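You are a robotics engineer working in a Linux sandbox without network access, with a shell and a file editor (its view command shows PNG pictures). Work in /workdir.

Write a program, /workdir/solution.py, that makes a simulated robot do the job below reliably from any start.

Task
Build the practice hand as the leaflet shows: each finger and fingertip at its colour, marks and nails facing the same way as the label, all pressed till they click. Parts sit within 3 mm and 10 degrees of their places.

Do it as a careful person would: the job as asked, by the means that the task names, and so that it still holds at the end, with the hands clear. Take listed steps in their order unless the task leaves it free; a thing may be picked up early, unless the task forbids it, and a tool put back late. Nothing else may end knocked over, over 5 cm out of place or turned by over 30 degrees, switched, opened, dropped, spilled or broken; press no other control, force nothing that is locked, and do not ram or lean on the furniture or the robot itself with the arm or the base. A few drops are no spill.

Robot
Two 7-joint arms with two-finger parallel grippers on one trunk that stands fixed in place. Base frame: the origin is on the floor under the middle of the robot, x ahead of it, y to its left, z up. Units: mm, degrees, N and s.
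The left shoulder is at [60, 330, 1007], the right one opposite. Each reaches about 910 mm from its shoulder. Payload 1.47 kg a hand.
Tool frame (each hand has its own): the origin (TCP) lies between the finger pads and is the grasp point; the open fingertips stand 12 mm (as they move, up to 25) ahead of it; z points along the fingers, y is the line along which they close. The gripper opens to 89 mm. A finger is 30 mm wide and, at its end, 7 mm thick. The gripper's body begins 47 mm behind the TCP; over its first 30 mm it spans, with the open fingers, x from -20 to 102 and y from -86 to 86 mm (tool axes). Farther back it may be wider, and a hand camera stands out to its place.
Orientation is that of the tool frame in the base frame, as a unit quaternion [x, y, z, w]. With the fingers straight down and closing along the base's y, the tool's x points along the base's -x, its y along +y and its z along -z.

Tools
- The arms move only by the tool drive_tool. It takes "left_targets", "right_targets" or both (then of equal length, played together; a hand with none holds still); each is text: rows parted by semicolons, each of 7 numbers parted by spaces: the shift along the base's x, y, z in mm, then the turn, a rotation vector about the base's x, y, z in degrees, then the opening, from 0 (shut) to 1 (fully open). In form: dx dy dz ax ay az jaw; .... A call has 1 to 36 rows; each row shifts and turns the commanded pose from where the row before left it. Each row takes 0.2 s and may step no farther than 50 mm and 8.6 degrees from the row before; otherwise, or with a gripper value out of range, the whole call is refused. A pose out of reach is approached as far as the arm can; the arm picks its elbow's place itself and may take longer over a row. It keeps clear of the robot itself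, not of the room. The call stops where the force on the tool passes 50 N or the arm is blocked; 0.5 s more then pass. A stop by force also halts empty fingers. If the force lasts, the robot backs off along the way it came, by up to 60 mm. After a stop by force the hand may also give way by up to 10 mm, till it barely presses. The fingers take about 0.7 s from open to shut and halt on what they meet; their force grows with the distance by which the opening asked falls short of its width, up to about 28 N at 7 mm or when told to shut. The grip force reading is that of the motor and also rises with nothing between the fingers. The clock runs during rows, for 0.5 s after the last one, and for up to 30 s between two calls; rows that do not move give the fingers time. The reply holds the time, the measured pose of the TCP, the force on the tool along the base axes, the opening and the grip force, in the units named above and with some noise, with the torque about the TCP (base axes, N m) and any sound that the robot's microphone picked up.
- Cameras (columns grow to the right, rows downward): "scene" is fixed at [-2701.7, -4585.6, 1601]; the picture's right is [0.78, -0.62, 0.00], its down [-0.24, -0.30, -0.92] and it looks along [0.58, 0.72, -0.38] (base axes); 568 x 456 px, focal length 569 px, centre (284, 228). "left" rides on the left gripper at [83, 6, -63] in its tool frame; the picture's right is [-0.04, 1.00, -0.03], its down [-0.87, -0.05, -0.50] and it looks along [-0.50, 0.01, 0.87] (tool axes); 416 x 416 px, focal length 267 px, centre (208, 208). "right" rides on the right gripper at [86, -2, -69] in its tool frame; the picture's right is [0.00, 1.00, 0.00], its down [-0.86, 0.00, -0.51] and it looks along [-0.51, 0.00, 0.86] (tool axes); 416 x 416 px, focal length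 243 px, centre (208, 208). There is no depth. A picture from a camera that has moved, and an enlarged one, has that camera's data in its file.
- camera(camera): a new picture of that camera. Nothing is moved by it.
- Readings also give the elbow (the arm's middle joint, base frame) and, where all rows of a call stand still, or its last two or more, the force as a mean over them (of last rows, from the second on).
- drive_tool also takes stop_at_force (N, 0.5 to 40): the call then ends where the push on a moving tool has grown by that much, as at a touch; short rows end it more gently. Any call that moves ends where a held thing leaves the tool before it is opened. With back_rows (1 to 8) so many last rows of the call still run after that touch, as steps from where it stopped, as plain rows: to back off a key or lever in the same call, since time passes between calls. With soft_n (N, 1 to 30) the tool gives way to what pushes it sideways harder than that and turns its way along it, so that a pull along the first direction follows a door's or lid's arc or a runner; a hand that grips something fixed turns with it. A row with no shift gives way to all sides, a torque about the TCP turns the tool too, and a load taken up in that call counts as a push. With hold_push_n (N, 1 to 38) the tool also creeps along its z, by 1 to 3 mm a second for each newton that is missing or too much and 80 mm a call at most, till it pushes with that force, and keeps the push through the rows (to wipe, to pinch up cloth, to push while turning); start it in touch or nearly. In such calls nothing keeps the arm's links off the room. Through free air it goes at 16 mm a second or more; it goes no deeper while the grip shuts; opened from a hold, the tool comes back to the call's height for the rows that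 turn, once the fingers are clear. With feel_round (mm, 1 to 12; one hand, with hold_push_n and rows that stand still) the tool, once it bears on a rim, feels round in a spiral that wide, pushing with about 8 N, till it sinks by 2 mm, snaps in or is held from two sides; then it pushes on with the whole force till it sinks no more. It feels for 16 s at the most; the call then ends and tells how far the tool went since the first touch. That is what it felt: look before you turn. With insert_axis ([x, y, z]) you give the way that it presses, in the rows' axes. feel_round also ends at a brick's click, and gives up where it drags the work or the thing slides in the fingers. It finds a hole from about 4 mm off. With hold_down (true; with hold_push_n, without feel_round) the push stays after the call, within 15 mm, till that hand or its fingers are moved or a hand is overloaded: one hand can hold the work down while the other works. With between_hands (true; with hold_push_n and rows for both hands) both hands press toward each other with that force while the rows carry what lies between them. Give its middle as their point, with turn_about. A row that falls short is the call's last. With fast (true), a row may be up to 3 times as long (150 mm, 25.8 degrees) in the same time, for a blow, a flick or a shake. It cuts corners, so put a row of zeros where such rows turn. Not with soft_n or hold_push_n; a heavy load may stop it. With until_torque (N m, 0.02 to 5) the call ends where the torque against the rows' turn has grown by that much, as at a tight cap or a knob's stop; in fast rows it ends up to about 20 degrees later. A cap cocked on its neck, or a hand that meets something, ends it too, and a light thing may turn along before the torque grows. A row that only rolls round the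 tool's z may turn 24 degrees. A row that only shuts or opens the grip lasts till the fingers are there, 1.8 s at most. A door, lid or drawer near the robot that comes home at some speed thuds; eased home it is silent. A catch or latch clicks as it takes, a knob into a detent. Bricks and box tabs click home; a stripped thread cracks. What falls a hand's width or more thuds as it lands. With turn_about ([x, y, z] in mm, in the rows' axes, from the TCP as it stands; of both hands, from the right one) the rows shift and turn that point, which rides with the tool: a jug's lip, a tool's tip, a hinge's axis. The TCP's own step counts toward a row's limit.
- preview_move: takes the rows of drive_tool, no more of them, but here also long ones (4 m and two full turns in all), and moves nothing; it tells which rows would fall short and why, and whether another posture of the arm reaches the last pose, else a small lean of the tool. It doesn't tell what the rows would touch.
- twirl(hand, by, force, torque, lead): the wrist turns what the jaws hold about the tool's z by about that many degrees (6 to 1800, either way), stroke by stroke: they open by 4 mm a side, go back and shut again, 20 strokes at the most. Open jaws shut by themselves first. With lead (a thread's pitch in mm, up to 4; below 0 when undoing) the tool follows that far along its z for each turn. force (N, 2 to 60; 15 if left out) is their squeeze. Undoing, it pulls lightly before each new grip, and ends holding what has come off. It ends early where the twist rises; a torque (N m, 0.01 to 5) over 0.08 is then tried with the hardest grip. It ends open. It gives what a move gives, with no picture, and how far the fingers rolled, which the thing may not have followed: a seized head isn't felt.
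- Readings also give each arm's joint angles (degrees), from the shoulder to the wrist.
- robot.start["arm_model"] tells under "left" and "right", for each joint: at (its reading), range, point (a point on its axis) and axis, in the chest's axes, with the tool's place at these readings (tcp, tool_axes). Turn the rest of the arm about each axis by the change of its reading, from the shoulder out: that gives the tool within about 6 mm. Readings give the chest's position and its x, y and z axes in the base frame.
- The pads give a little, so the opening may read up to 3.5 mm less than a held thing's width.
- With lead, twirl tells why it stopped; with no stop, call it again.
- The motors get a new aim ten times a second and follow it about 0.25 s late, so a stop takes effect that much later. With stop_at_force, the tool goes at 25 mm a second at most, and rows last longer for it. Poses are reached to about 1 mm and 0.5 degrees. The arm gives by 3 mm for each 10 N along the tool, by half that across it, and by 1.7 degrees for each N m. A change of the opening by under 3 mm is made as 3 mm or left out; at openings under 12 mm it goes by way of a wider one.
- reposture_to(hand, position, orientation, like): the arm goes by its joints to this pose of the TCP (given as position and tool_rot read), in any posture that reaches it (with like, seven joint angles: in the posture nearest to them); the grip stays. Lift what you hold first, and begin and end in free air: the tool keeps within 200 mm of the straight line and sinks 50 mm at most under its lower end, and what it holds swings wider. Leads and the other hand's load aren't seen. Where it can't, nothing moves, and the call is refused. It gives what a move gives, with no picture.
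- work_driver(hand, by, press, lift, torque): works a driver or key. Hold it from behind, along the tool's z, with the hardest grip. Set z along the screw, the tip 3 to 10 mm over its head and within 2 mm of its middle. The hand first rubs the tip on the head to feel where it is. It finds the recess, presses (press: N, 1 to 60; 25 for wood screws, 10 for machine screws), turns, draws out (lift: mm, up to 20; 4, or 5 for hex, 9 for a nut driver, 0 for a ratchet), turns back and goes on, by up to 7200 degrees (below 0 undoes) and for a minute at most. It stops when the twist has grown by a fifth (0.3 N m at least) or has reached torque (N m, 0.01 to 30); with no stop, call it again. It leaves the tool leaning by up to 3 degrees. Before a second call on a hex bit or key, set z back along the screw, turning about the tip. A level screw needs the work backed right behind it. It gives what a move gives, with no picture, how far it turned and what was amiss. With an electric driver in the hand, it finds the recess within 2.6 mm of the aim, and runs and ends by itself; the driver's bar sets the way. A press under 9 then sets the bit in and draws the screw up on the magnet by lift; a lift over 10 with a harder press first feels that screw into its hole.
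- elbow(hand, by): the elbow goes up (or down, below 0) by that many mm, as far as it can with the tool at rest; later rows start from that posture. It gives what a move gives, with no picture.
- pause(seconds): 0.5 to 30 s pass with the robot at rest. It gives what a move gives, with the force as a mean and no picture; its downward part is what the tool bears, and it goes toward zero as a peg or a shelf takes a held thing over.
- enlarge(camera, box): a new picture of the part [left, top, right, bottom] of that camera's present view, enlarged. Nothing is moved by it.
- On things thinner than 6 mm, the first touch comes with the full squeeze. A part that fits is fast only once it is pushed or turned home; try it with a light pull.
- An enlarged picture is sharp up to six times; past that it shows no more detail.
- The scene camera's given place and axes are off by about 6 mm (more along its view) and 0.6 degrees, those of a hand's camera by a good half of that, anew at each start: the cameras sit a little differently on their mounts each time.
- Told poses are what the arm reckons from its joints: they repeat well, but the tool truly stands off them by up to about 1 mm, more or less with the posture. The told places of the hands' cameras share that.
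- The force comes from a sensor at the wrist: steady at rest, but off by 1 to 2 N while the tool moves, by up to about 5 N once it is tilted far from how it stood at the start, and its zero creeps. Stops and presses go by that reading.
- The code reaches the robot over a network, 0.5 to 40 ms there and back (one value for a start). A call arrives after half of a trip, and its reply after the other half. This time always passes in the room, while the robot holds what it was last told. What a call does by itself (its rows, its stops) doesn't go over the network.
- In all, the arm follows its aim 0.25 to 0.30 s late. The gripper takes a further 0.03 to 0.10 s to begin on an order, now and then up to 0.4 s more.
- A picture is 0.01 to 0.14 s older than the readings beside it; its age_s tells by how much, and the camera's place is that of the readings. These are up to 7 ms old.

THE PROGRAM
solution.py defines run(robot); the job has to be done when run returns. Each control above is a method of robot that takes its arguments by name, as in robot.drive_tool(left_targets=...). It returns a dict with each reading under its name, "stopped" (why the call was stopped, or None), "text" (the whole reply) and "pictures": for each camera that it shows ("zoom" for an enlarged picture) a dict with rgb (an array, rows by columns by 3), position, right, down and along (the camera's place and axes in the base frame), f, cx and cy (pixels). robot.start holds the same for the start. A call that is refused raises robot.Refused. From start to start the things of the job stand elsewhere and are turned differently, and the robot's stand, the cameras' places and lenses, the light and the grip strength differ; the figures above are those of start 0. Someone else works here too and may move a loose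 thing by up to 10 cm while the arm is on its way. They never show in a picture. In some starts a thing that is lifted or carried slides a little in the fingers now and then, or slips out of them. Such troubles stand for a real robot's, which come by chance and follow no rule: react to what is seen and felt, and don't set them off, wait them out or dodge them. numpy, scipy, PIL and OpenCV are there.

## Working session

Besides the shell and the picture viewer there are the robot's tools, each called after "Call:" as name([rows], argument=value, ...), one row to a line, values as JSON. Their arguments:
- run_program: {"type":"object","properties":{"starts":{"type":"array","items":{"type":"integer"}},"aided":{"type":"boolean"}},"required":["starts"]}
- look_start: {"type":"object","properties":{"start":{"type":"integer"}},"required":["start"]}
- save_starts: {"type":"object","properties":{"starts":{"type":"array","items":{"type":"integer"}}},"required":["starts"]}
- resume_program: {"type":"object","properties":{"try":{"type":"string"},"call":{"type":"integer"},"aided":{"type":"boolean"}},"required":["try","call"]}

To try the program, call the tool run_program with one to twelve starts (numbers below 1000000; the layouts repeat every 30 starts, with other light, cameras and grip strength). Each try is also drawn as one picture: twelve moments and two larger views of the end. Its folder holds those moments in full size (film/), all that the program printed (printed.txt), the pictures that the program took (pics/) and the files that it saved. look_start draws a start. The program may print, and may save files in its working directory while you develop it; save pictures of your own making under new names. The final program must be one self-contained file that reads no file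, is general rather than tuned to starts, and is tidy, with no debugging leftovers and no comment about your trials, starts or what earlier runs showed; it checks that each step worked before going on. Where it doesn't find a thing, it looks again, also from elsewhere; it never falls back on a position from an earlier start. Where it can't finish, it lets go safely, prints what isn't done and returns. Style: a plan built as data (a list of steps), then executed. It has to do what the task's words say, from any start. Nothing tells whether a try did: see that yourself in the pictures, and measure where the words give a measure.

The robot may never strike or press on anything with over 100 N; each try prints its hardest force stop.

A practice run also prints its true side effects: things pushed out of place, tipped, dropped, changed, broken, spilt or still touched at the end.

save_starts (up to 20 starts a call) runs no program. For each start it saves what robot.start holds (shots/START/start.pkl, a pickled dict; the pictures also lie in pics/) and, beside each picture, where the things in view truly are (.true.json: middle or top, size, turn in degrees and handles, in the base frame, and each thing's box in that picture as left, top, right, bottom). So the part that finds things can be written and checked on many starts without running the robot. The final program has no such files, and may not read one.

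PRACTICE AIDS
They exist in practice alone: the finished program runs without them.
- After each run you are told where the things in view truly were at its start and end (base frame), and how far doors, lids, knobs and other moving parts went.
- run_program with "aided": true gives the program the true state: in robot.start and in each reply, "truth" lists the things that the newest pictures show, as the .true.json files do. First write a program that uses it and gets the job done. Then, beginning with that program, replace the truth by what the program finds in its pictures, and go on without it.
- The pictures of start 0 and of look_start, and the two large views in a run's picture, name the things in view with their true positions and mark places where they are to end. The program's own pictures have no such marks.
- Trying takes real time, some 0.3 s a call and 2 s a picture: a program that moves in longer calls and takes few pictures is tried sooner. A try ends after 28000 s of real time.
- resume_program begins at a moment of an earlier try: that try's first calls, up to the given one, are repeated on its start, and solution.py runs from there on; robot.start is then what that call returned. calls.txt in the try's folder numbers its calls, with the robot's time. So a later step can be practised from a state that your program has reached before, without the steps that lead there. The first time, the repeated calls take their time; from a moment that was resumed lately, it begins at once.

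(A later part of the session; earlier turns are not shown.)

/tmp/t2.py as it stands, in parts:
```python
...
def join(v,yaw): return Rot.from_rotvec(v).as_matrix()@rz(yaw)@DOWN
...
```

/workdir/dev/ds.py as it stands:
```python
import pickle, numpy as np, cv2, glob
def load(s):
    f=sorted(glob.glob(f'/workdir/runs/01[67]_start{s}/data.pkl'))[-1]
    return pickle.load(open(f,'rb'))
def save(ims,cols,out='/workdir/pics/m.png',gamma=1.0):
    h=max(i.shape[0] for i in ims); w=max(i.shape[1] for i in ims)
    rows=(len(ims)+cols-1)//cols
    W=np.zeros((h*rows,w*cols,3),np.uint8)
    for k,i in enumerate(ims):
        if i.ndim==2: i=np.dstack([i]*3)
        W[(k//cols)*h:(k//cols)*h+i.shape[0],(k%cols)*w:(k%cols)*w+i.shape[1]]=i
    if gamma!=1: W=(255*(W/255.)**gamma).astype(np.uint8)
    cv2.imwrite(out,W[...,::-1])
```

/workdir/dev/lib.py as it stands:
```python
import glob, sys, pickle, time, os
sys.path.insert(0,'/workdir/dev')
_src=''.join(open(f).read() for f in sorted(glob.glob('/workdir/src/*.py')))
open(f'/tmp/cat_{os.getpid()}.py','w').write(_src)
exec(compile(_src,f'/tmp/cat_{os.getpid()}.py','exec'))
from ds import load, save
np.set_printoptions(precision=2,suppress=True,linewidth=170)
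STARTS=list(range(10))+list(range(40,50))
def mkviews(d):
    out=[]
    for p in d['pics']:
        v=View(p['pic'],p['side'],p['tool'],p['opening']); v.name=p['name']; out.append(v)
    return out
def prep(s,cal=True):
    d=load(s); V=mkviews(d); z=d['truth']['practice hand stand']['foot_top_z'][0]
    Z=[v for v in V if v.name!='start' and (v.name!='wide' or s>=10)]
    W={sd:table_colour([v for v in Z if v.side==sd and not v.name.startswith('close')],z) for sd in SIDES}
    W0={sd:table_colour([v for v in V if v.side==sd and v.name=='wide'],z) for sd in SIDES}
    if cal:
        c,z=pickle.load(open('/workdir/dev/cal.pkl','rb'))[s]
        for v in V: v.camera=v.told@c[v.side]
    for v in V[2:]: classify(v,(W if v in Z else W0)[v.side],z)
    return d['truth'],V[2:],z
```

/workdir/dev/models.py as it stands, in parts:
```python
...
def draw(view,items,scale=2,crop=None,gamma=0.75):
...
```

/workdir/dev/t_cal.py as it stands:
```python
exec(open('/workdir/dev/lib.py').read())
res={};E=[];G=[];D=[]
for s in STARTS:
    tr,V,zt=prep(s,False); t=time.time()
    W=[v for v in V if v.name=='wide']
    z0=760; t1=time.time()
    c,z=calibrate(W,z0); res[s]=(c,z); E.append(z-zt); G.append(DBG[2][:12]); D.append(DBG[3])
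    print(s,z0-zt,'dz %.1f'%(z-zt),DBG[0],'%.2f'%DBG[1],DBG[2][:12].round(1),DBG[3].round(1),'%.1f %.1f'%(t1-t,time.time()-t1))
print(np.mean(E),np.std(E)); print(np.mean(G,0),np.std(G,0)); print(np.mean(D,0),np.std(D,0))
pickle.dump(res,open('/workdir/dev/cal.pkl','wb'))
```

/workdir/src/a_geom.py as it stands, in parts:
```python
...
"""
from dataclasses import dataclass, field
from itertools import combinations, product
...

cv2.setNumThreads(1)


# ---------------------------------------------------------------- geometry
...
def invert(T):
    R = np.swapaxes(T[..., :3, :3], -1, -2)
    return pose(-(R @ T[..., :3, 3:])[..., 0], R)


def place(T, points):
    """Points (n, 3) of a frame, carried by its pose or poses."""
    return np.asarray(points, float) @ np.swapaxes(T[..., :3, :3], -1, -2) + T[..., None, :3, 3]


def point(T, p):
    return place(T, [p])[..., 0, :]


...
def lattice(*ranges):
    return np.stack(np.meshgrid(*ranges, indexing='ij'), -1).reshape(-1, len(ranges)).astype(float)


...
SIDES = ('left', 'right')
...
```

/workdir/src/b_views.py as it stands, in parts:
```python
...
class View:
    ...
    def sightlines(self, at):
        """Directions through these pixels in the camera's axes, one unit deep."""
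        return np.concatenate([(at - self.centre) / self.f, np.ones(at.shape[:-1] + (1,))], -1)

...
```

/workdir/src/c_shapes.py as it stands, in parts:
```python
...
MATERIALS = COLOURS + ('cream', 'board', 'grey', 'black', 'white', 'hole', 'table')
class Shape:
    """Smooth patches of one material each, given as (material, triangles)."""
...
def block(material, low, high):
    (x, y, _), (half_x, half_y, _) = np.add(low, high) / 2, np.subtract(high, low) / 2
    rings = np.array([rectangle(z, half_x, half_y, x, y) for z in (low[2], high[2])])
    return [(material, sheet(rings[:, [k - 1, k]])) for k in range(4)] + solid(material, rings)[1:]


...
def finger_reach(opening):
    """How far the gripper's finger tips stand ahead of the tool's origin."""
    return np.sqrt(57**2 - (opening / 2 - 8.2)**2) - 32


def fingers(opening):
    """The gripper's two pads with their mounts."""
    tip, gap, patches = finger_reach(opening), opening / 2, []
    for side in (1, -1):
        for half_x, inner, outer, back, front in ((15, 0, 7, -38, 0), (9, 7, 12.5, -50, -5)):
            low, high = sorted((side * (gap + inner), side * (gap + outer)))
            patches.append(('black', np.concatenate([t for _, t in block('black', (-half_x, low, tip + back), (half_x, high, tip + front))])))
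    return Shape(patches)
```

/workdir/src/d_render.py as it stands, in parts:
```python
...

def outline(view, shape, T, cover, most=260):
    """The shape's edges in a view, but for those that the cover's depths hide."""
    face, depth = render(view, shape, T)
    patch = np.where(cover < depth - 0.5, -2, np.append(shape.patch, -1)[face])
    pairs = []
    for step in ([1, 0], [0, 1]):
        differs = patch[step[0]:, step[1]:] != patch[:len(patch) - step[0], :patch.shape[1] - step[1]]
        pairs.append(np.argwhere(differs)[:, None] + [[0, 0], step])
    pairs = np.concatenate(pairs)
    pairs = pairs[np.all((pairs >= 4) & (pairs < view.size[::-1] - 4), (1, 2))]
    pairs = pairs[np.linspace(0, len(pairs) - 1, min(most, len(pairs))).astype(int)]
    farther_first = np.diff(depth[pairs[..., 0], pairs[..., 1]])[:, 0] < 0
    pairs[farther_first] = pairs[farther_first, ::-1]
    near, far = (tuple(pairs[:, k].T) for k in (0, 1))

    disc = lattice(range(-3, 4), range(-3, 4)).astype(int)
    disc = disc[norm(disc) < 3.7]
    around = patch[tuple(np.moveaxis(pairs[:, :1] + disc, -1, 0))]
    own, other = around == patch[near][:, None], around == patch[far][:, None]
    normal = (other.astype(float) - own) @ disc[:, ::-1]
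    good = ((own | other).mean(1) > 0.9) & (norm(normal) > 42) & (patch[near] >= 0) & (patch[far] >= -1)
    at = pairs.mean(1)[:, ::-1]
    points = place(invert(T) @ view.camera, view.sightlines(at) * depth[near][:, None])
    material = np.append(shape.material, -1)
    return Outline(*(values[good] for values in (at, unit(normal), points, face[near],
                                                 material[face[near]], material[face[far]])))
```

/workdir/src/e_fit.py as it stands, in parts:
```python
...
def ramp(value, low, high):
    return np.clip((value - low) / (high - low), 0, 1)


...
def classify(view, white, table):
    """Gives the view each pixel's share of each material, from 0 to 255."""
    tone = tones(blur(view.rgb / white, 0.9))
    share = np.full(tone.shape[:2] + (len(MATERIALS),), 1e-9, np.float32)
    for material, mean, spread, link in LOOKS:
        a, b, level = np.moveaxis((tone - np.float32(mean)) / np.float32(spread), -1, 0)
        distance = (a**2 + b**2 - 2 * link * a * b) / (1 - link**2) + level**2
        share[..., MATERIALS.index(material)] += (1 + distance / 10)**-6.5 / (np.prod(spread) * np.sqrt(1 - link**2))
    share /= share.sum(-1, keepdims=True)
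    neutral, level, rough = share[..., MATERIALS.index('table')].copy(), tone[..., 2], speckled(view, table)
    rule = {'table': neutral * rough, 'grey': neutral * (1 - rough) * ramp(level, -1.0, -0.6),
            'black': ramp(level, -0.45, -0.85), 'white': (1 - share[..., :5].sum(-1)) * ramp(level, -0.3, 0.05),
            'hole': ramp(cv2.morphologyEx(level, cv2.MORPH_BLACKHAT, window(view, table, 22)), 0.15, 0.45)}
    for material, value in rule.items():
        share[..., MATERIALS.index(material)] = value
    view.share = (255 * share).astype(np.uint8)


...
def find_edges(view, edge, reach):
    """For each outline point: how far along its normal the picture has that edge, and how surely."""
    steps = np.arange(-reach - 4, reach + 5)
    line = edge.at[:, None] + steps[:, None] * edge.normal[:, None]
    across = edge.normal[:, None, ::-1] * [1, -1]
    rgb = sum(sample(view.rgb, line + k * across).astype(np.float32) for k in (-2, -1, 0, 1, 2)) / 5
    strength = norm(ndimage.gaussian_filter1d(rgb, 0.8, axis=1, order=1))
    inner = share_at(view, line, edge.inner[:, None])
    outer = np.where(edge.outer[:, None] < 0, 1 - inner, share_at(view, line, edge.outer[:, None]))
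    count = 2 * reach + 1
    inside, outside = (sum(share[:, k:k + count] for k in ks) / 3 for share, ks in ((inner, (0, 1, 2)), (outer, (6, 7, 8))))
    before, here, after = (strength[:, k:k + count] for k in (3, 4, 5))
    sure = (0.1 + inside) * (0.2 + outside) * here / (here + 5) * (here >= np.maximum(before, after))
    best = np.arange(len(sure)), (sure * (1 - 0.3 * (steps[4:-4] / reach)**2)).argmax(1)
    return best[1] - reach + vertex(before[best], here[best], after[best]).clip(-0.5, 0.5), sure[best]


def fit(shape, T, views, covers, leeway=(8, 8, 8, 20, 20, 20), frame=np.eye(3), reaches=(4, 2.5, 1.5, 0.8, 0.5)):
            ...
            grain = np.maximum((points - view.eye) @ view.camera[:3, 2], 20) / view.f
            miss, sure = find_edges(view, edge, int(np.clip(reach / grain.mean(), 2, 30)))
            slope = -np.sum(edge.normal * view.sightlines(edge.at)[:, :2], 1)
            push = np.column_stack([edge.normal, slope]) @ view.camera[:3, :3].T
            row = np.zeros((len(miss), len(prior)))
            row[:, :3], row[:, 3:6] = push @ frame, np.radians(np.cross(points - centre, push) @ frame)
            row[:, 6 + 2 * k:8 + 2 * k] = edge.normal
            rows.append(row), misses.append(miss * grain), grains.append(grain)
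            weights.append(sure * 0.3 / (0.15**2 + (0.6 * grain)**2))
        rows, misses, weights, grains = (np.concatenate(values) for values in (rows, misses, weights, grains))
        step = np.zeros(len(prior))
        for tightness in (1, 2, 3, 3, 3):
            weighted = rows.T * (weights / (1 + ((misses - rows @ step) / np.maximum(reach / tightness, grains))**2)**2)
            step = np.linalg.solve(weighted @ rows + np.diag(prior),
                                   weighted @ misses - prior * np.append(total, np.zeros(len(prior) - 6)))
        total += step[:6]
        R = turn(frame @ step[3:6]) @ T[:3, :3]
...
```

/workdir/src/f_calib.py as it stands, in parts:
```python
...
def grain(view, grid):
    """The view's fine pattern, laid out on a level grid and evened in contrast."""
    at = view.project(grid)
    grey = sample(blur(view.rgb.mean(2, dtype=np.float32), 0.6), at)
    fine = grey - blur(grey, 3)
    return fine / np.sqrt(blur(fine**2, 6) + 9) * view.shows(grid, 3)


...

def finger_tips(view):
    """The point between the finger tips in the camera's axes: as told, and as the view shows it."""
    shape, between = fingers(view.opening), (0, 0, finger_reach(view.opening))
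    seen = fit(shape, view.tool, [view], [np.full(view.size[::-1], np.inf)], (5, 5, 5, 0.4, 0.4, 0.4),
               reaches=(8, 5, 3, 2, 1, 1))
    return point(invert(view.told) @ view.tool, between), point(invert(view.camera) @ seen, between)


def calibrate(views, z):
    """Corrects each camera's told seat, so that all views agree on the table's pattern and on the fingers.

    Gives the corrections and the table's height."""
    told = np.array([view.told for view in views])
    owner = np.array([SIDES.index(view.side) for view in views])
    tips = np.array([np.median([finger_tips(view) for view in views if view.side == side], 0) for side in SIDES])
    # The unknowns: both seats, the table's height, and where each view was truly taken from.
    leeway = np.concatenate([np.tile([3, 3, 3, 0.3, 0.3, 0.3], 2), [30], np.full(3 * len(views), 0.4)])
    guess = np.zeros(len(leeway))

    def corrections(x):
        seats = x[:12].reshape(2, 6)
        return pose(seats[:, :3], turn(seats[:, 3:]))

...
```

View /workdir/pics/m.png

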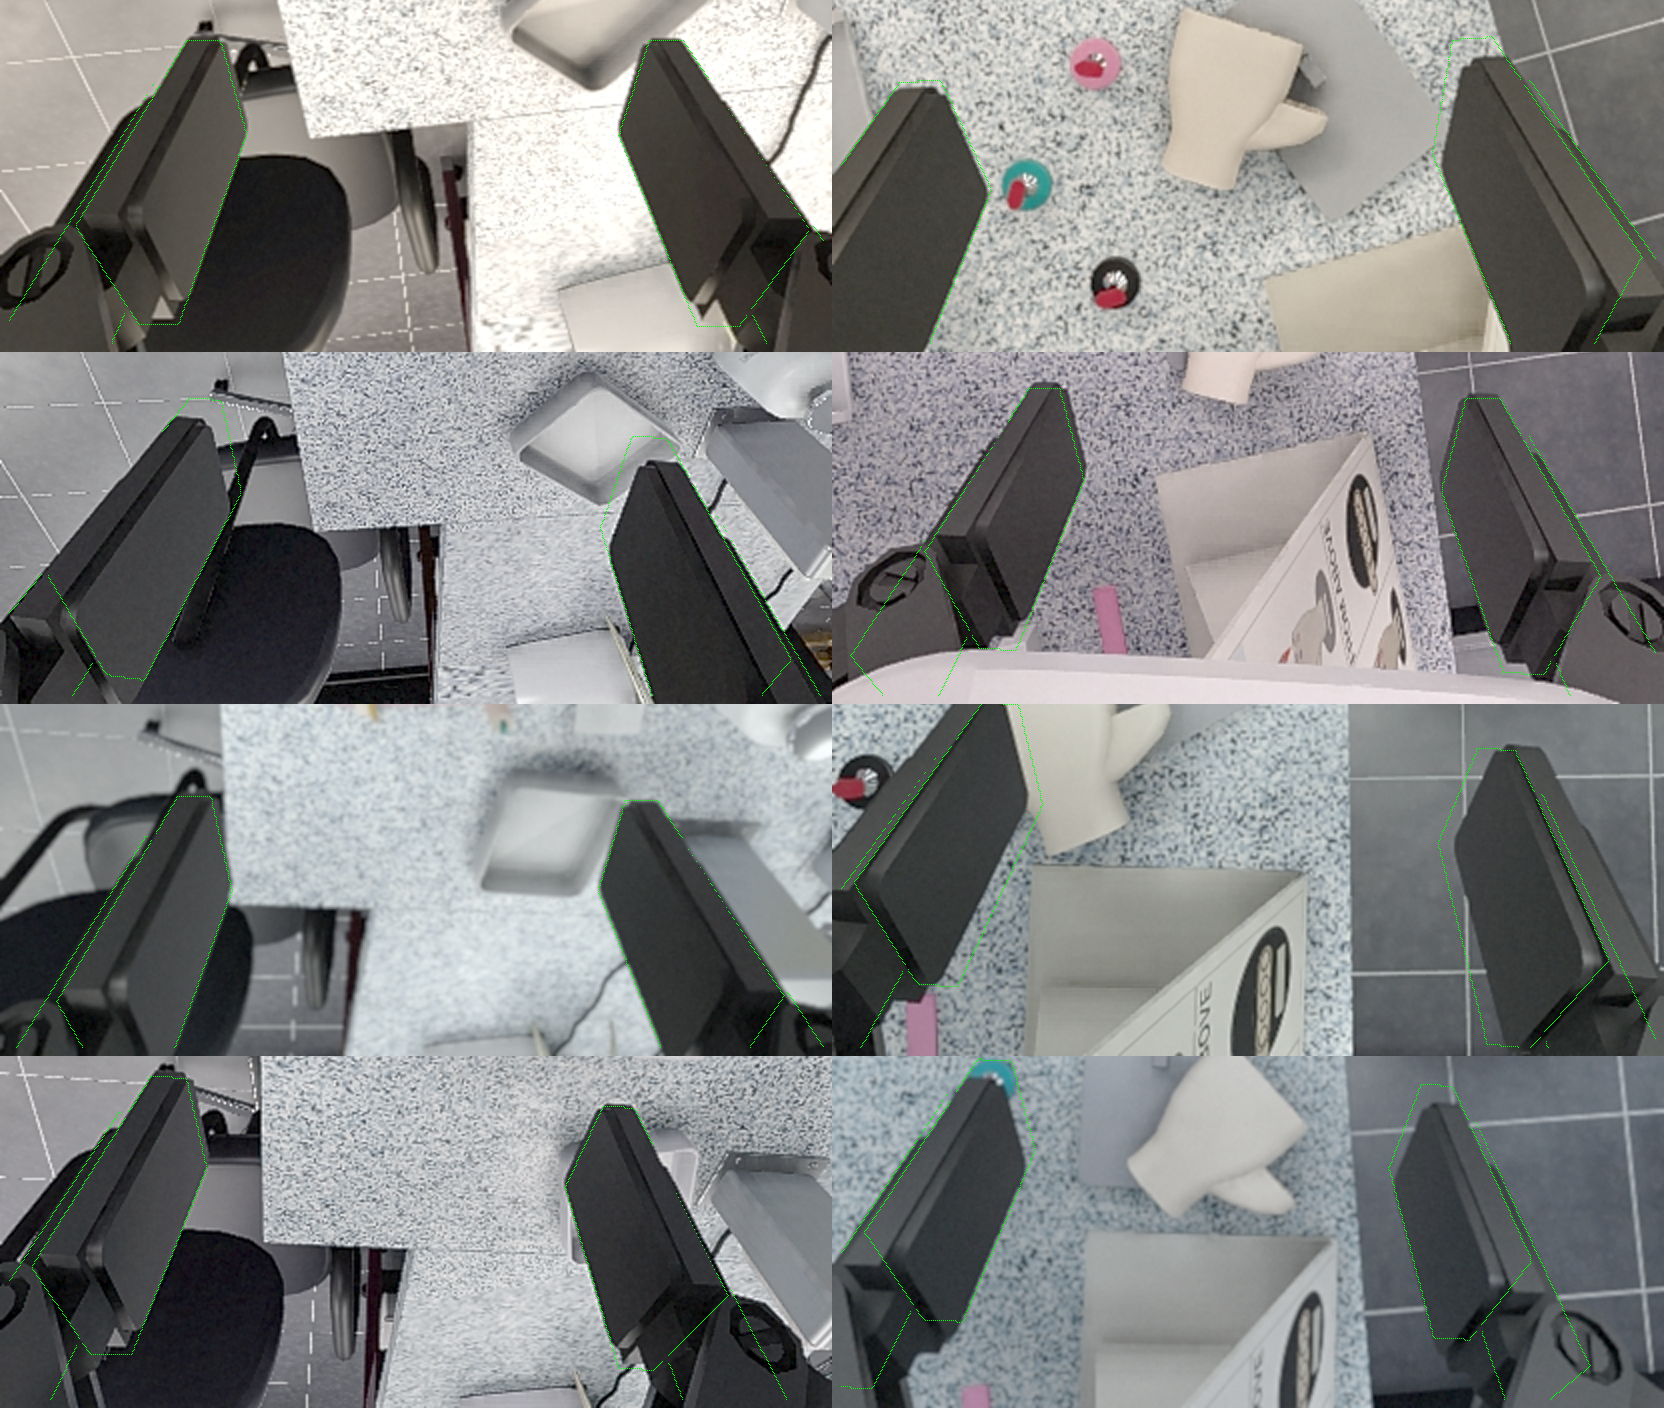

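```bash
cd /workdir && python - <<'EOF'
s=open('src/c_shapes.py').read()
a=s.index("def fingers(opening)")
s=s[:a]+'''def fingers(opening):
    """The gripper's two pads with their mounts, as one patch."""
    tip, gap, triangles = finger_reach(opening), opening / 2, []
    for side, (half_x, inner, outer, back, front) in product((1, -1), ((15, 0, 7, -38, 0), (9, 7, 12.5, -60, -6))):
        low, high = sorted((side * (gap + inner), side * (gap + outer)))
        triangles += [face for _, face in block('black', (-half_x, low, tip + back), (half_x, high, tip + front))]
    return Shape([('black', np.concatenate(triangles))])
'''
open('src/c_shapes.py','w').write(s)
s=open('src/f_calib.py').read()
a=s.index("def finger_tips"); b=s.index("def calibrate")
s=s[:a]+'''def finger_tips(views):
    """The point between the finger tips in the camera's axes: as told, and as these views of one camera show it."""
    view, black = copy(views[0]), MATERIALS.index('black')
    view.rgb, view.share = np.max([v.rgb for v in views], 0), np.min([v.share for v in views], 0)
    shape, reach = fingers(view.opening), finger_reach(view.opening)
    tip = point(view.tool, (0, 0, reach))
    in_tool = view.sightlines(lattice(*map(range, view.size))) @ view.camera[:3, :3].T @ view.tool[:3, :3]
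    eye = point(invert(view.tool), view.eye)
    rear = eye[2] - eye[0] * in_tool[:, 2] / np.minimum(in_tool[:, 0], -1e-3) < reach - 34
    cover = np.where(rear, 0, np.inf).reshape(view.size).T
    seen = fit(shape, view.tool, [view], [cover], (5, 5, 5, 0.4, 0.4, 0.4), reaches=(10, 8, 5, 3, 2, 1, 1))
    global DV; DV=(view,shape,seen,cover)
    return point(invert(view.told), tip), point(invert(view.camera) @ seen, (0, 0, reach))


'''+s[b:]
s=s.replace("np.array([np.median([finger_tips(view) for view in views if view.side == side], 0) for side in SIDES])","np.array([finger_tips([view for view in views if view.side == side]) for side in SIDES])")
s=s.replace("view, black = copy(views[0]), MATERIALS.index('black')","view = copy(views[0])")
open('src/f_calib.py','w').write(s)
s=open('src/a_geom.py').read()
s=s.replace("from dataclasses","from copy import copy\nfrom dataclasses")
open('src/a_geom.py','w').write(s)
EOF
cat > dev/t_v.py <<'EOF'
exec(open('/workdir/dev/lib.py').read()); exec(open('/workdir/dev/models.py').read())
ims=[]
for s in (0,8,40,45):
    tr,V,zt=prep(s,False)
    for sd in SIDES:
        W=[v for v in V if v.name=='wide' and v.side==sd]
        print(s,np.diff(finger_tips(W),axis=0)[0].round(1))
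        v,sh,T,cov=DV; v.rgb=(v.rgb*np.where(cov>0,1,0.6)[...,None]).astype(np.uint8)
        ims.append(draw(v,[(sh,T)],2,gamma=0.6)[460:780])
save(ims,2)
EOF
export OMP_NUM_THREADS=1 OPENBLAS_NUM_THREADS=1; python dev/t_v.py; python dev/t_cal.py
```

```text
0 [-1.2  0.5 -8.7]
0 [ 2.2 -0.9 -2.3]
8 [-0.5 -2.1  4.4]
8 [ -0.3   1.  -12.7]
40 [-0.5 -0.4 -6.3]
40 [ 2.6 -1.4  0.6]
45 [-0.7  1.4 -6.2]
45 [0.2 3.6 0.1]
0 3.0 dz -1.0 685 0.09 [ 1.1 -0.6  8.4 -0.   0.3  0.2 -1.9  0.5  2.1 -0.  -0.1 -0.1] [ 0.3 -0.  -0.3  0.3 -0.3 -0.2] 0.0 1.1
1 -2.0 dz -0.4 750 0.09 [ 2.3  1.6 -2.5  0.   0.2  0.1 -1.4  1.8 -1.   0.1  0.  -0.1] [ 1.1  1.6  2.5 -0.4  0.5 -1.9] 0.0 1.1
2 -9.0 dz -1.5 586 0.07 [-0.1  3.   5.8  0.2  0.3 -0.1  2.  -1.1 -3.9 -0.  -0.6 -0.1] [-0.2  0.3 -0.2  0.3 -0.1  0.1] 0.0 0.9
3 -3.0 dz -1.2 631 0.05 [ 1.5  0.6 -4.9 -0.5 -0.  -0.1 -2.   0.1  1.9  0.1 -0.2 -0.2] [-0.2  0.3 -0.1  0.1 -0.3 -0.2] 0.0 1.0
4 -8.0 dz -2.3 760 0.06 [-4.7  3.2  4.4 -0.1 -0.1  0.3  2.9  3.1 -2.3  0.3 -0.   0.2] [-0.   0.5 -0.   0.1 -0.1 -0.1] 0.0 1.0
5 1.0 dz -3.8 660 0.07 [-0.3  3.4 -3.5  0.2  0.2  0.  -1.   2.4  3.3  0.   0.2 -0.1] [-0.3  0.1 -0.4  0.5 -0.4 -0. ] 0.0 1.0
6 1.0 dz -1.4 517 0.10 [-1.4  0.8 -2.7 -0.3  0.1  0.2  3.2  0.6  5.4 -0.1 -0.   0.2] [-0.4 -0.1  0.1  0.1  0.2 -0.5] 0.0 1.0
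7 2.0 dz -0.7 821 0.07 [ 3.4 -0.  -3.9  0.1 -0.  -0.2  0.4 -0.3 -3.5  0.1  0.1  0.2] [-0.1 -0.1 -0.   0.1 -0.2 -0.3] 0.0 1.1
8 7.0 dz -0.5 842 0.09 [ 0.4  1.9 -4.  -0.1  0.1 -0.1 -0.2 -0.6 12.   0.1  0.2 -0.1] [ 0.1  0.   0.4  0.   0.3 -0.6] 0.0 1.1
9 -1.0 dz -2.2 729 0.09 [-4.4 -5.6  2.9  0.1  0.  -0.4  0.1  3.6 -1.   0.   0.5 -0.6] [-0.2  0.4 -0.9  0.2 -0.6  0.5] 0.0 1.1
40 -9.0 dz -2.8 601 0.06 [-0.1 -0.3  6.3 -0.3  0.2 -0.  -2.5  1.2 -0.7 -0.1  0.1 -0.2] [-0.1 -0.1 -0.2  0.3 -0.1 -0.2] 0.0 1.0
41 10.0 dz -1.4 1032 0.05 [-2.1 -1.5  3.3 -0.3  0.1  0.  -1.6 -4.2  1.1  0.3  0.1 -0. ] [ 0.  -0.3 -0.4  0.5 -0.5 -0.1] 0.0 1.2
42 6.0 dz -2.7 957 0.08 [-1.5 -1.5 -0.7  0.3  0.2  0.2  3.3  3.  -5.2 -0.  -0.1 -0.4] [ 0.2 -0.2 -0.2  0.6 -0.5 -0.1] 0.0 1.1
43 5.0 dz -0.7 461 0.06 [-1.8 -0.3  1.3  0.2  0.   0.2  4.5  0.6 -5.1  0.1  0.   0.5] [ 0.  -0.4  0.1  0.2 -0.3 -0.3] 0.0 0.9
44 -7.0 dz -0.8 559 0.07 [-2.4  1.7  3.6 -0.3 -0.3  0.3 -1.3  1.  -2.2  0.2  0.3  0.1] [ 0.2  0.2  0.4  0.1  0.3 -0.8] 0.0 1.0
45 -6.0 dz -0.9 575 0.09 [ 0.9 -1.2  5.8  0.3 -0.1 -0.3 -0.5 -3.9 -0.3 -0.1  0.1 -0.2] [ 0.1 -0.3 -0.2  0.  -0.1 -0.3] 0.0 0.9
46 -9.0 dz -2.0 678 0.09 [ 1.   1.2  2.1 -0.   0.  -0.   3.6 -0.4  1.7 -0.3 -0.  -0.2] [-0.1 -0.4 -0.1  0.4 -0.2 -0.5] 0.0 1.0
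47 9.0 dz -3.2 831 0.14 [ 0.4  1.4  8.2 -0.1  0.5 -0.2 -0.5  0.9 -1.8 -0.2 -0.1 -0.1] [-1.  -0.7 -1.   0.6 -0.1  0.1] 0.0 1.3
48 -9.0 dz -1.9 695 0.13 [-2.3 -1.3  7.7  0.   0.3 -0.4  1.7  4.1 -0.7 -0.2  0.2 -0.6] [-0.1  0.8 -0.6  0.2 -0.4  0.3] 0.0 1.2
49 6.0 dz -1.5 681 0.14 [ 0.5  0.6 -6.4 -0.1  0.1  0.6  1.   3.  -6.   0.3  0.1  0.2] [-0.4 -0.9  0.7 -0.1  0.4 -1. ] 0.0 1.1
-1.6386043847463383 0.9264290153826074
[-0.48  0.35  1.56 -0.03  0.11  0.02  0.5   0.77 -0.31  0.02  0.04 -0.07] [2.04 2.02 4.67 0.21 0.18 0.24 2.09 2.16 4.04 0.15 0.21 0.26]
[-0.06  0.03 -0.03  0.21 -0.13 -0.31] [0.38 0.53 0.7  0.25 0.3  0.5 ]
```

View /workdir/pics/m.png

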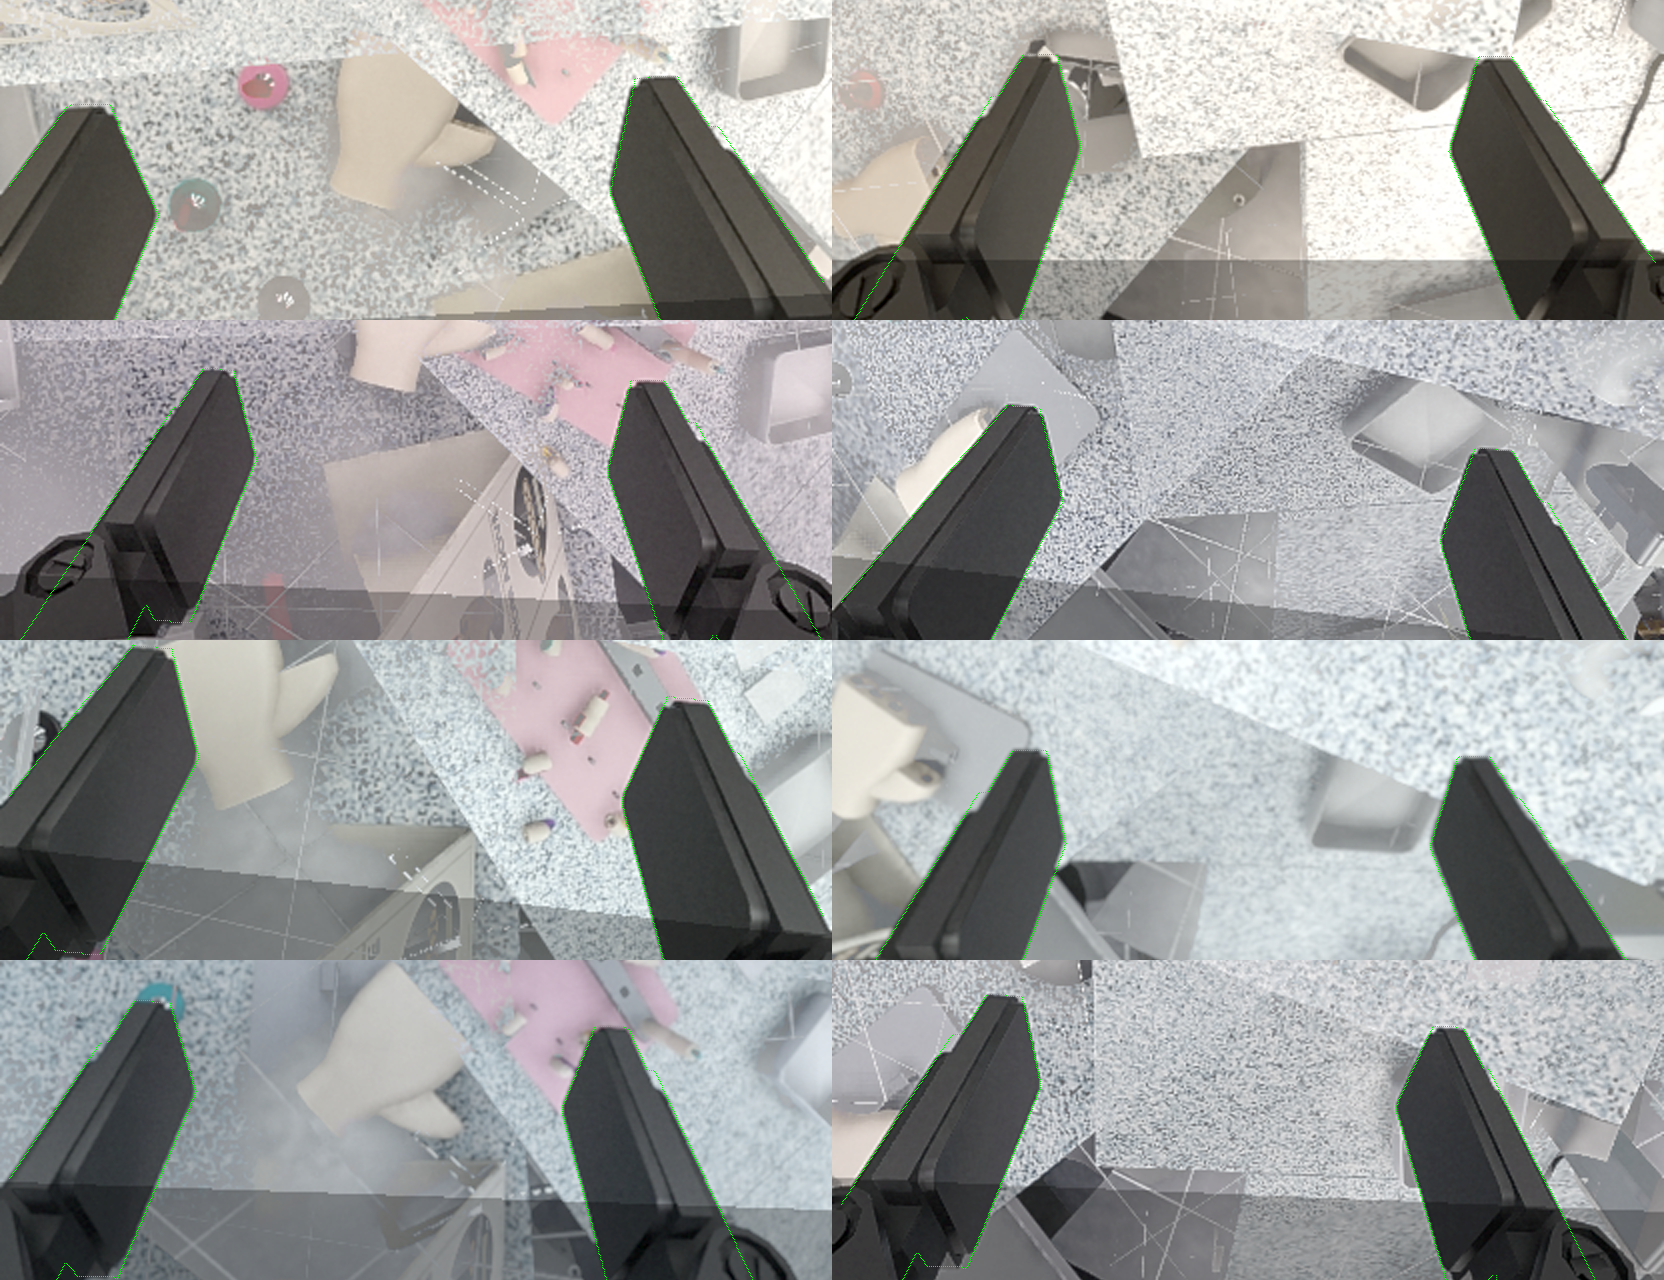

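```bash
cd /workdir && cat > dev/refine.py <<'EOF'
def normal_eq(build,P,keys,T,views,covers,reach,leeway):
    """Schur-reduced normal equations on the shape parameters for one instance."""
    sh=build(P); D=[]
    for k in keys:
        Q=dict(P); Q[k]+=0.01; D.append((build(Q).corners-sh.corners)/0.01)
    D=np.array(D); n=len(keys); m=6+2*len(views)
    H=np.zeros((n+m,n+m)); g=np.zeros(n+m); centre=point(T,sh.middle); res=[]
    for k,(view,cover) in enumerate(zip(views,covers)):
        e=outline(view,sh,T,cover,500)
        if len(e.at)<8: continue
        pts=place(T,e.points); grain=np.maximum((pts-view.eye)@view.camera[:3,2],20)/view.f
        miss,sure=find_edges(view,e,int(np.clip(reach/grain.mean(),2,30))); miss=miss*grain
        push=np.column_stack([e.normal,-np.sum(e.normal*view.sightlines(e.at)[:,:2],1)])@view.camera[:3,:3].T
        c=sh.corners[e.face]; A=np.stack([c[:,1]-c[:,0],c[:,2]-c[:,0]],-1)
        uv=(np.linalg.pinv(A)@(e.points-c[:,0])[...,None])[...,0].clip(0,1); b=np.column_stack([1-uv.sum(1),uv])
        dp=np.einsum('knij,ni->knj',D[:,e.face],b)
        row=np.zeros((len(miss),n+m)); row[:,:n]=np.einsum('knj,nj->nk',dp,push@T[:3,:3])
        row[:,n:n+3]=push; row[:,n+3:n+6]=np.radians(np.cross(pts-centre,push)); row[:,n+6+2*k:n+8+2*k]=e.normal
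        w=sure*0.3/(0.15**2+(0.6*grain)**2)/(1+(miss/np.maximum(reach/2,grain))**2)**2
        H+=(row.T*w)@row; g+=(row.T*w)@miss; res+=list(abs(miss[sure>0.3]))
    H[n:,n:]+=np.diag(np.append(1/np.array(leeway,float)**2,np.full(m-6,1/0.3**2)))
    K=H[:n,n:]@np.linalg.inv(H[n:,n:])
    return H[:n,:n]-K@H[n:,:n], g[:n]-K@g[n:], np.array(res)
def refine(P,keys,inst,reaches,sig=1.0):
    """inst: list of dict(build,T,views,covers,leeway)"""
    P=dict(P)
    for reach in reaches:
        H=np.zeros((len(keys),)*2); g=np.zeros(len(keys)); R=[]
        for I in inst:
            I['T']=fit(I['build'](P),I['T'],I['views'],I['covers'],I['leeway'],reaches=(reach,reach))
            h,b,r=normal_eq(I['build'],P,keys,I['T'],I['views'],I['covers'],reach,I['leeway']); H+=h; g+=b; R+=list(r)
        d=np.linalg.solve(H+np.eye(len(keys))*len(inst)*0.3/sig**2,g)*1.3
        for k,v in zip(keys,d): P[k]+=v
        print('reach',reach,'median miss %.3f'%np.median(R),'n',len(R),'step %.2f'%abs(d).max(),flush=True)
    sd=np.sqrt(np.diag(np.linalg.inv(H+1e-3*np.eye(len(keys)))))
    print(', '.join('%s=%.2f(%.2f)'%(k,P[k],s) for k,s in zip(keys,sd)))
    return P
EOF
cat > dev/t_pad.py <<'EOF'
exec(open('/workdir/dev/lib.py').read()); exec(open('/workdir/dev/models.py').read()); exec(open('/workdir/dev/refine.py').read())
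def build(P,opening=88.9):
    tip, gap, triangles = finger_reach(opening), opening / 2+P['gap'], []
    for side, (half_x, inner, outer, back, front) in product((1, -1), ((P['hx'], 0, P['th'], -38, 0), (P['mx'], 7, P['mt'], -60, P['mf']))):
        low, high = sorted((side * (gap + inner), side * (gap + outer)))
        triangles += [face for _, face in block('black', (-half_x, low, tip + back), (half_x, high, tip + front))]
    return Shape([('black', np.concatenate(triangles))])
inst=[]
for s in STARTS:
    tr,V,zt=prep(s,False)
    for sd in SIDES:
        finger_tips([v for v in V if v.name=='wide' and v.side==sd]); v,sh,T,cov=DV
        inst.append(dict(build=build,T=T,views=[v],covers=[cov],leeway=(5,5,5,.3,.3,.3)))
        if s==1: save([draw(v,[(sh,T)],2,gamma=0.6)[460:832]],1,'pics/m%s.png'%sd)
P=refine(dict(gap=0.,hx=15.,th=7.,mx=9.,mt=12.5,mf=-6.),['hx','th','mx','mt','mf'],inst,[2,1.5,1,1,1])
EOF
export OMP_NUM_THREADS=1 OPENBLAS_NUM_THREADS=1; python dev/t_pad.py; python -c "
import cv2,numpy as np
cv2.imwrite('/workdir/pics/m.png',np.hstack([cv2.imread('/workdir/pics/m%s.png'%s) for s in ('left','right')]))"
```

```text
reach 2 median miss 0.114 n 11189 step 0.65
reach 1.5 median miss 0.092 n 11000 step 0.37
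reach 1 median miss 0.083 n 10737 step 0.22
reach 1 median miss 0.082 n 10787 step 0.24
reach 1 median miss 0.082 n 10738 step 0.28
hx=14.59(0.02), th=7.58(0.03), mx=7.75(0.22), mt=13.62(0.16), mf=-7.70(0.28)
```

View /workdir/pics/m.png

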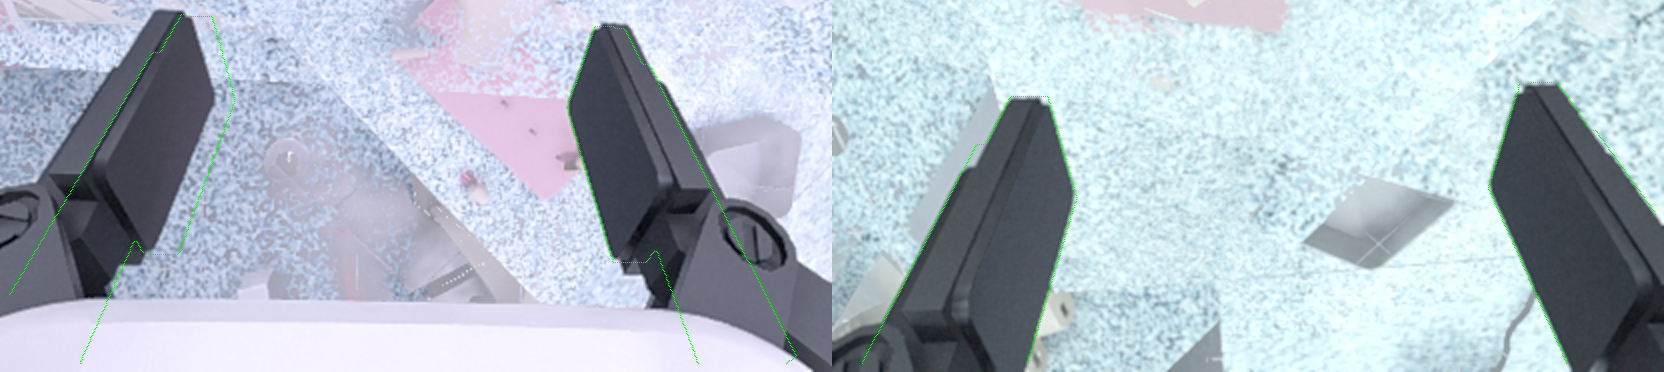

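```bash
cd /workdir && cat > dev/t_v.py <<'EOF'
exec(open('/workdir/dev/lib.py').read()); exec(open('/workdir/dev/models.py').read())
tr,V,zt=prep(1,False)
W=[v for v in V if v.name=='wide' and v.side=='left']
finger_tips(W); v,sh,T,cov=DV
ims=[]
for T in (v.tool,T):
    e=outline(v,sh,T,cov); miss,sure=find_edges(v,e,30)
    im=draw(v,[(sh,T)],2,gamma=0.6)
    for a,n,m,su in zip(e.at,e.normal,miss,sure): cv2.line(im,tuple((a*2+1).astype(int)),tuple(((a+n*m)*2+1).astype(int)),(int(255*min(1,su)),0,int(255*(1-min(1,su)))),1)
    ims.append(im[460:]); print((point(invert(v.tool),T[:3,3])),len(e.at))
save(ims,2)
EOF
python dev/t_v.py
```

```text
[0. 0. 0.] 148
[-3.04 -1.44  3.93] 148
```

View /workdir/pics/m.png

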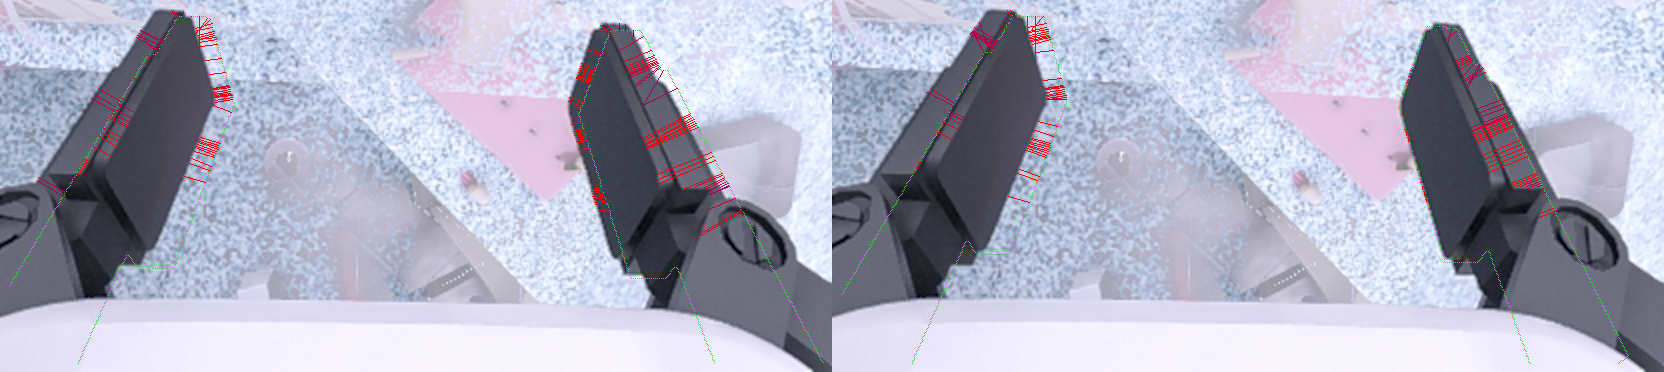

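```bash
cd /workdir && python - <<'EOF'
s=open('src/d_render.py').read()
s=s.replace("pairs = pairs[np.linspace(0, len(pairs) - 1, min(most, len(pairs))).astype(int)]","pairs = pairs[RANDOM.permutation(len(pairs))[:most]]").replace("most=260","most=400")
open('src/d_render.py','w').write(s)
s=open('src/a_geom.py').read()
s=s.replace("cv2.setNumThreads(1)\n","cv2.setNumThreads(1)\nRANDOM = np.random.default_rng(0)\n")
open('src/a_geom.py','w').write(s)
s=open('src/e_fit.py').read()
s=s.replace("'black': ramp(level, -0.45, -0.85)","'black': ramp(level, -0.1, -1.0)").replace("here / (here + 5)","here / (here + 6)").replace("sure * 0.3 /","sure * 0.2 /")
open('src/e_fit.py','w').write(s)
s=open('src/c_shapes.py').read()
s=s.replace("((15, 0, 7, -38, 0), (9, 7, 12.5, -60, -6))","((14.8, 0, 7.5, -38, 0), (8, 7, 13.5, -60, -8))")
open('src/c_shapes.py','w').write(s)
EOF
sed -i 's/dict(gap=0.,hx=15.,th=7.,mx=9.,mt=12.5,mf=-6.)/dict(gap=0.,hx=14.8,th=7.5,mx=8.,mt=13.5,mf=-8.)/' dev/t_pad.py
export OMP_NUM_THREADS=1 OPENBLAS_NUM_THREADS=1; python dev/t_pad.py & python dev/t_cal.py | cut -c1-200; wait
```

```text
reach 2 median miss 0.095 n 11269 step 0.99
reach 1.5 median miss 0.085 n 11232 step 0.76
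reach 1 median miss 0.081 n 11054 step 0.25
reach 1 median miss 0.078 n 11112 step 0.17
reach 1 median miss 0.080 n 11102 step 0.08
hx=14.61(0.02), th=7.56(0.03), mx=7.58(0.22), mt=13.75(0.15), mf=-10.25(0.21)
0 3.0 dz -0.7 685 0.09 [ 1.2 -0.6  8.2 -0.   0.3  0.2 -1.9  0.4  2.  -0.  -0.1 -0.1] [ 0.1  0.  -0.1  0.3 -0.1 -0.3] 0.0 1.2
1 -2.0 dz -2.6 742 0.09 [ 3.1  2.   1.4  0.1  0.2  0.  -1.1  0.9  0.7  0.1  0.1 -0.2] [-0.2  0.1 -0.2  0.  -0.1  0.1] 0.0 1.1
2 -9.0 dz -1.3 586 0.07 [-0.1  3.   5.6  0.2  0.3 -0.1  2.  -1.2 -4.1 -0.  -0.6 -0.1] [-0.1  0.5 -0.2  0.2  0.2  0.2] 0.0 1.0
3 -3.0 dz -0.8 627 0.05 [ 1.4  0.6 -5.3 -0.5 -0.  -0.1 -2.1  0.1  1.5  0.1 -0.2 -0.2] [-0.2  0.4  0.1  0.1 -0.1 -0.2] 0.0 1.0
4 -8.0 dz -1.9 761 0.06 [-4.7  3.1  4.1 -0.1 -0.1  0.3  2.8  3.1 -2.7  0.3 -0.   0.2] [-0.   0.6 -0.   0.1  0.   0. ] 0.0 1.1
5 1.0 dz -3.6 658 0.07 [-0.3  3.3 -3.7  0.2  0.2  0.  -1.   2.3  3.1  0.   0.2 -0.1] [-0.4  0.3 -0.3  0.5 -0.1  0. ] 0.0 1.0
6 1.0 dz -1.3 516 0.10 [-1.3  0.7 -2.9 -0.3  0.1  0.2  3.2  0.5  5.2 -0.1 -0.   0.2] [-0.4  0.1  0.2  0.1  0.5 -0.4] 0.0 1.0
7 2.0 dz -0.5 822 0.07 [ 3.4 -0.2 -4.1  0.1 -0.  -0.2  0.4 -0.4 -3.7  0.1  0.1  0.2] [-0.1  0.2  0.1  0.1  0.  -0.2] 0.0 1.0
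8 7.0 dz -0.2 840 0.09 [ 0.4  1.8 -4.3 -0.1  0.1 -0.1 -0.2 -0.6 11.7  0.1  0.2 -0.1] [ 0.1  0.3  0.3 -0.   0.3 -0.5] 0.0 1.0
9 -1.0 dz -2.0 723 0.09 [-4.4 -5.7  2.6  0.1  0.  -0.3  0.1  3.6 -1.2  0.   0.5 -0.6] [-0.2  0.6 -0.7  0.2 -0.4  0.4] 0.0 1.0
40 -9.0 dz -2.6 602 0.06 [-0.1 -0.4  6.1 -0.3  0.2 -0.  -2.6  1.1 -0.9 -0.1  0.1 -0.2] [-0.1  0.1 -0.2  0.3 -0.  -0. ] 0.0 0.9
41 10.0 dz -1.2 1029 0.05 [-2.1 -1.5  3.1 -0.3  0.1  0.  -1.6 -4.3  0.9  0.3  0.1 -0. ] [ 0.1 -0.2 -0.4  0.4 -0.2 -0.1] 0.0 1.1
42 6.0 dz -2.4 955 0.08 [-1.6 -1.6 -1.   0.3  0.2  0.2  3.2  3.  -5.5 -0.  -0.1 -0.4] [ 0.3  0.1 -0.2  0.5 -0.3  0. ] 0.0 1.1
43 5.0 dz -0.5 462 0.07 [-1.8 -0.4  1.2  0.2  0.1  0.2  4.5  0.5 -5.3  0.1  0.   0.5] [ 0.1 -0.2  0.1  0.1 -0.1 -0.2] 0.0 0.9
44 -7.0 dz -0.3 556 0.07 [-2.3  1.8  3.1 -0.3 -0.3  0.3 -1.4  1.1 -2.7  0.2  0.3  0.1] [ 0.2  0.2  0.5  0.   0.4 -0.7] 0.0 0.9
45 -6.0 dz -0.6 574 0.09 [ 0.9 -1.3  5.5  0.3 -0.1 -0.3 -0.6 -3.9 -0.6 -0.1  0.1 -0.2] [ 0.1 -0.2 -0.1  0.1  0.2 -0.2] 0.0 0.9
46 -9.0 dz -1.8 679 0.09 [ 1.1  1.1  2.  -0.   0.  -0.   3.6 -0.4  1.5 -0.3 -0.  -0.2] [-0.1 -0.1 -0.   0.4 -0.  -0.5] 0.0 1.0
47 9.0 dz -3.0 830 0.14 [ 0.4  1.3  8.  -0.1  0.5 -0.2 -0.5  0.8 -2.  -0.2 -0.1 -0.1] [-0.9 -0.5 -1.   0.5  0.2  0.3] 0.0 1.2
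48 -9.0 dz -1.7 696 0.13 [-2.3 -1.4  7.6  0.   0.3 -0.4  1.7  4.1 -0.9 -0.2  0.2 -0.6] [-0.2  0.9 -0.6  0.2 -0.2  0.4] 0.0 1.1
49 6.0 dz -1.3 682 0.14 [ 0.5  0.5 -6.6 -0.1  0.1  0.6  0.9  2.9 -6.2  0.3  0.1  0.2] [-0.5 -0.7  0.7 -0.1  0.6 -0.9] 0.0 1.1
-1.5120610444587783 0.937891808277811
[-0.43  0.31  1.52 -0.03  0.12  0.01  0.48  0.68 -0.46  0.02  0.05 -0.08] [2.1  2.05 4.58 0.21 0.18 0.24 2.09 2.15 4.05 0.15 0.21 0.27]
[-0.12  0.13 -0.11  0.2   0.04 -0.13] [0.26 0.37 0.37 0.18 0.25 0.34]
```

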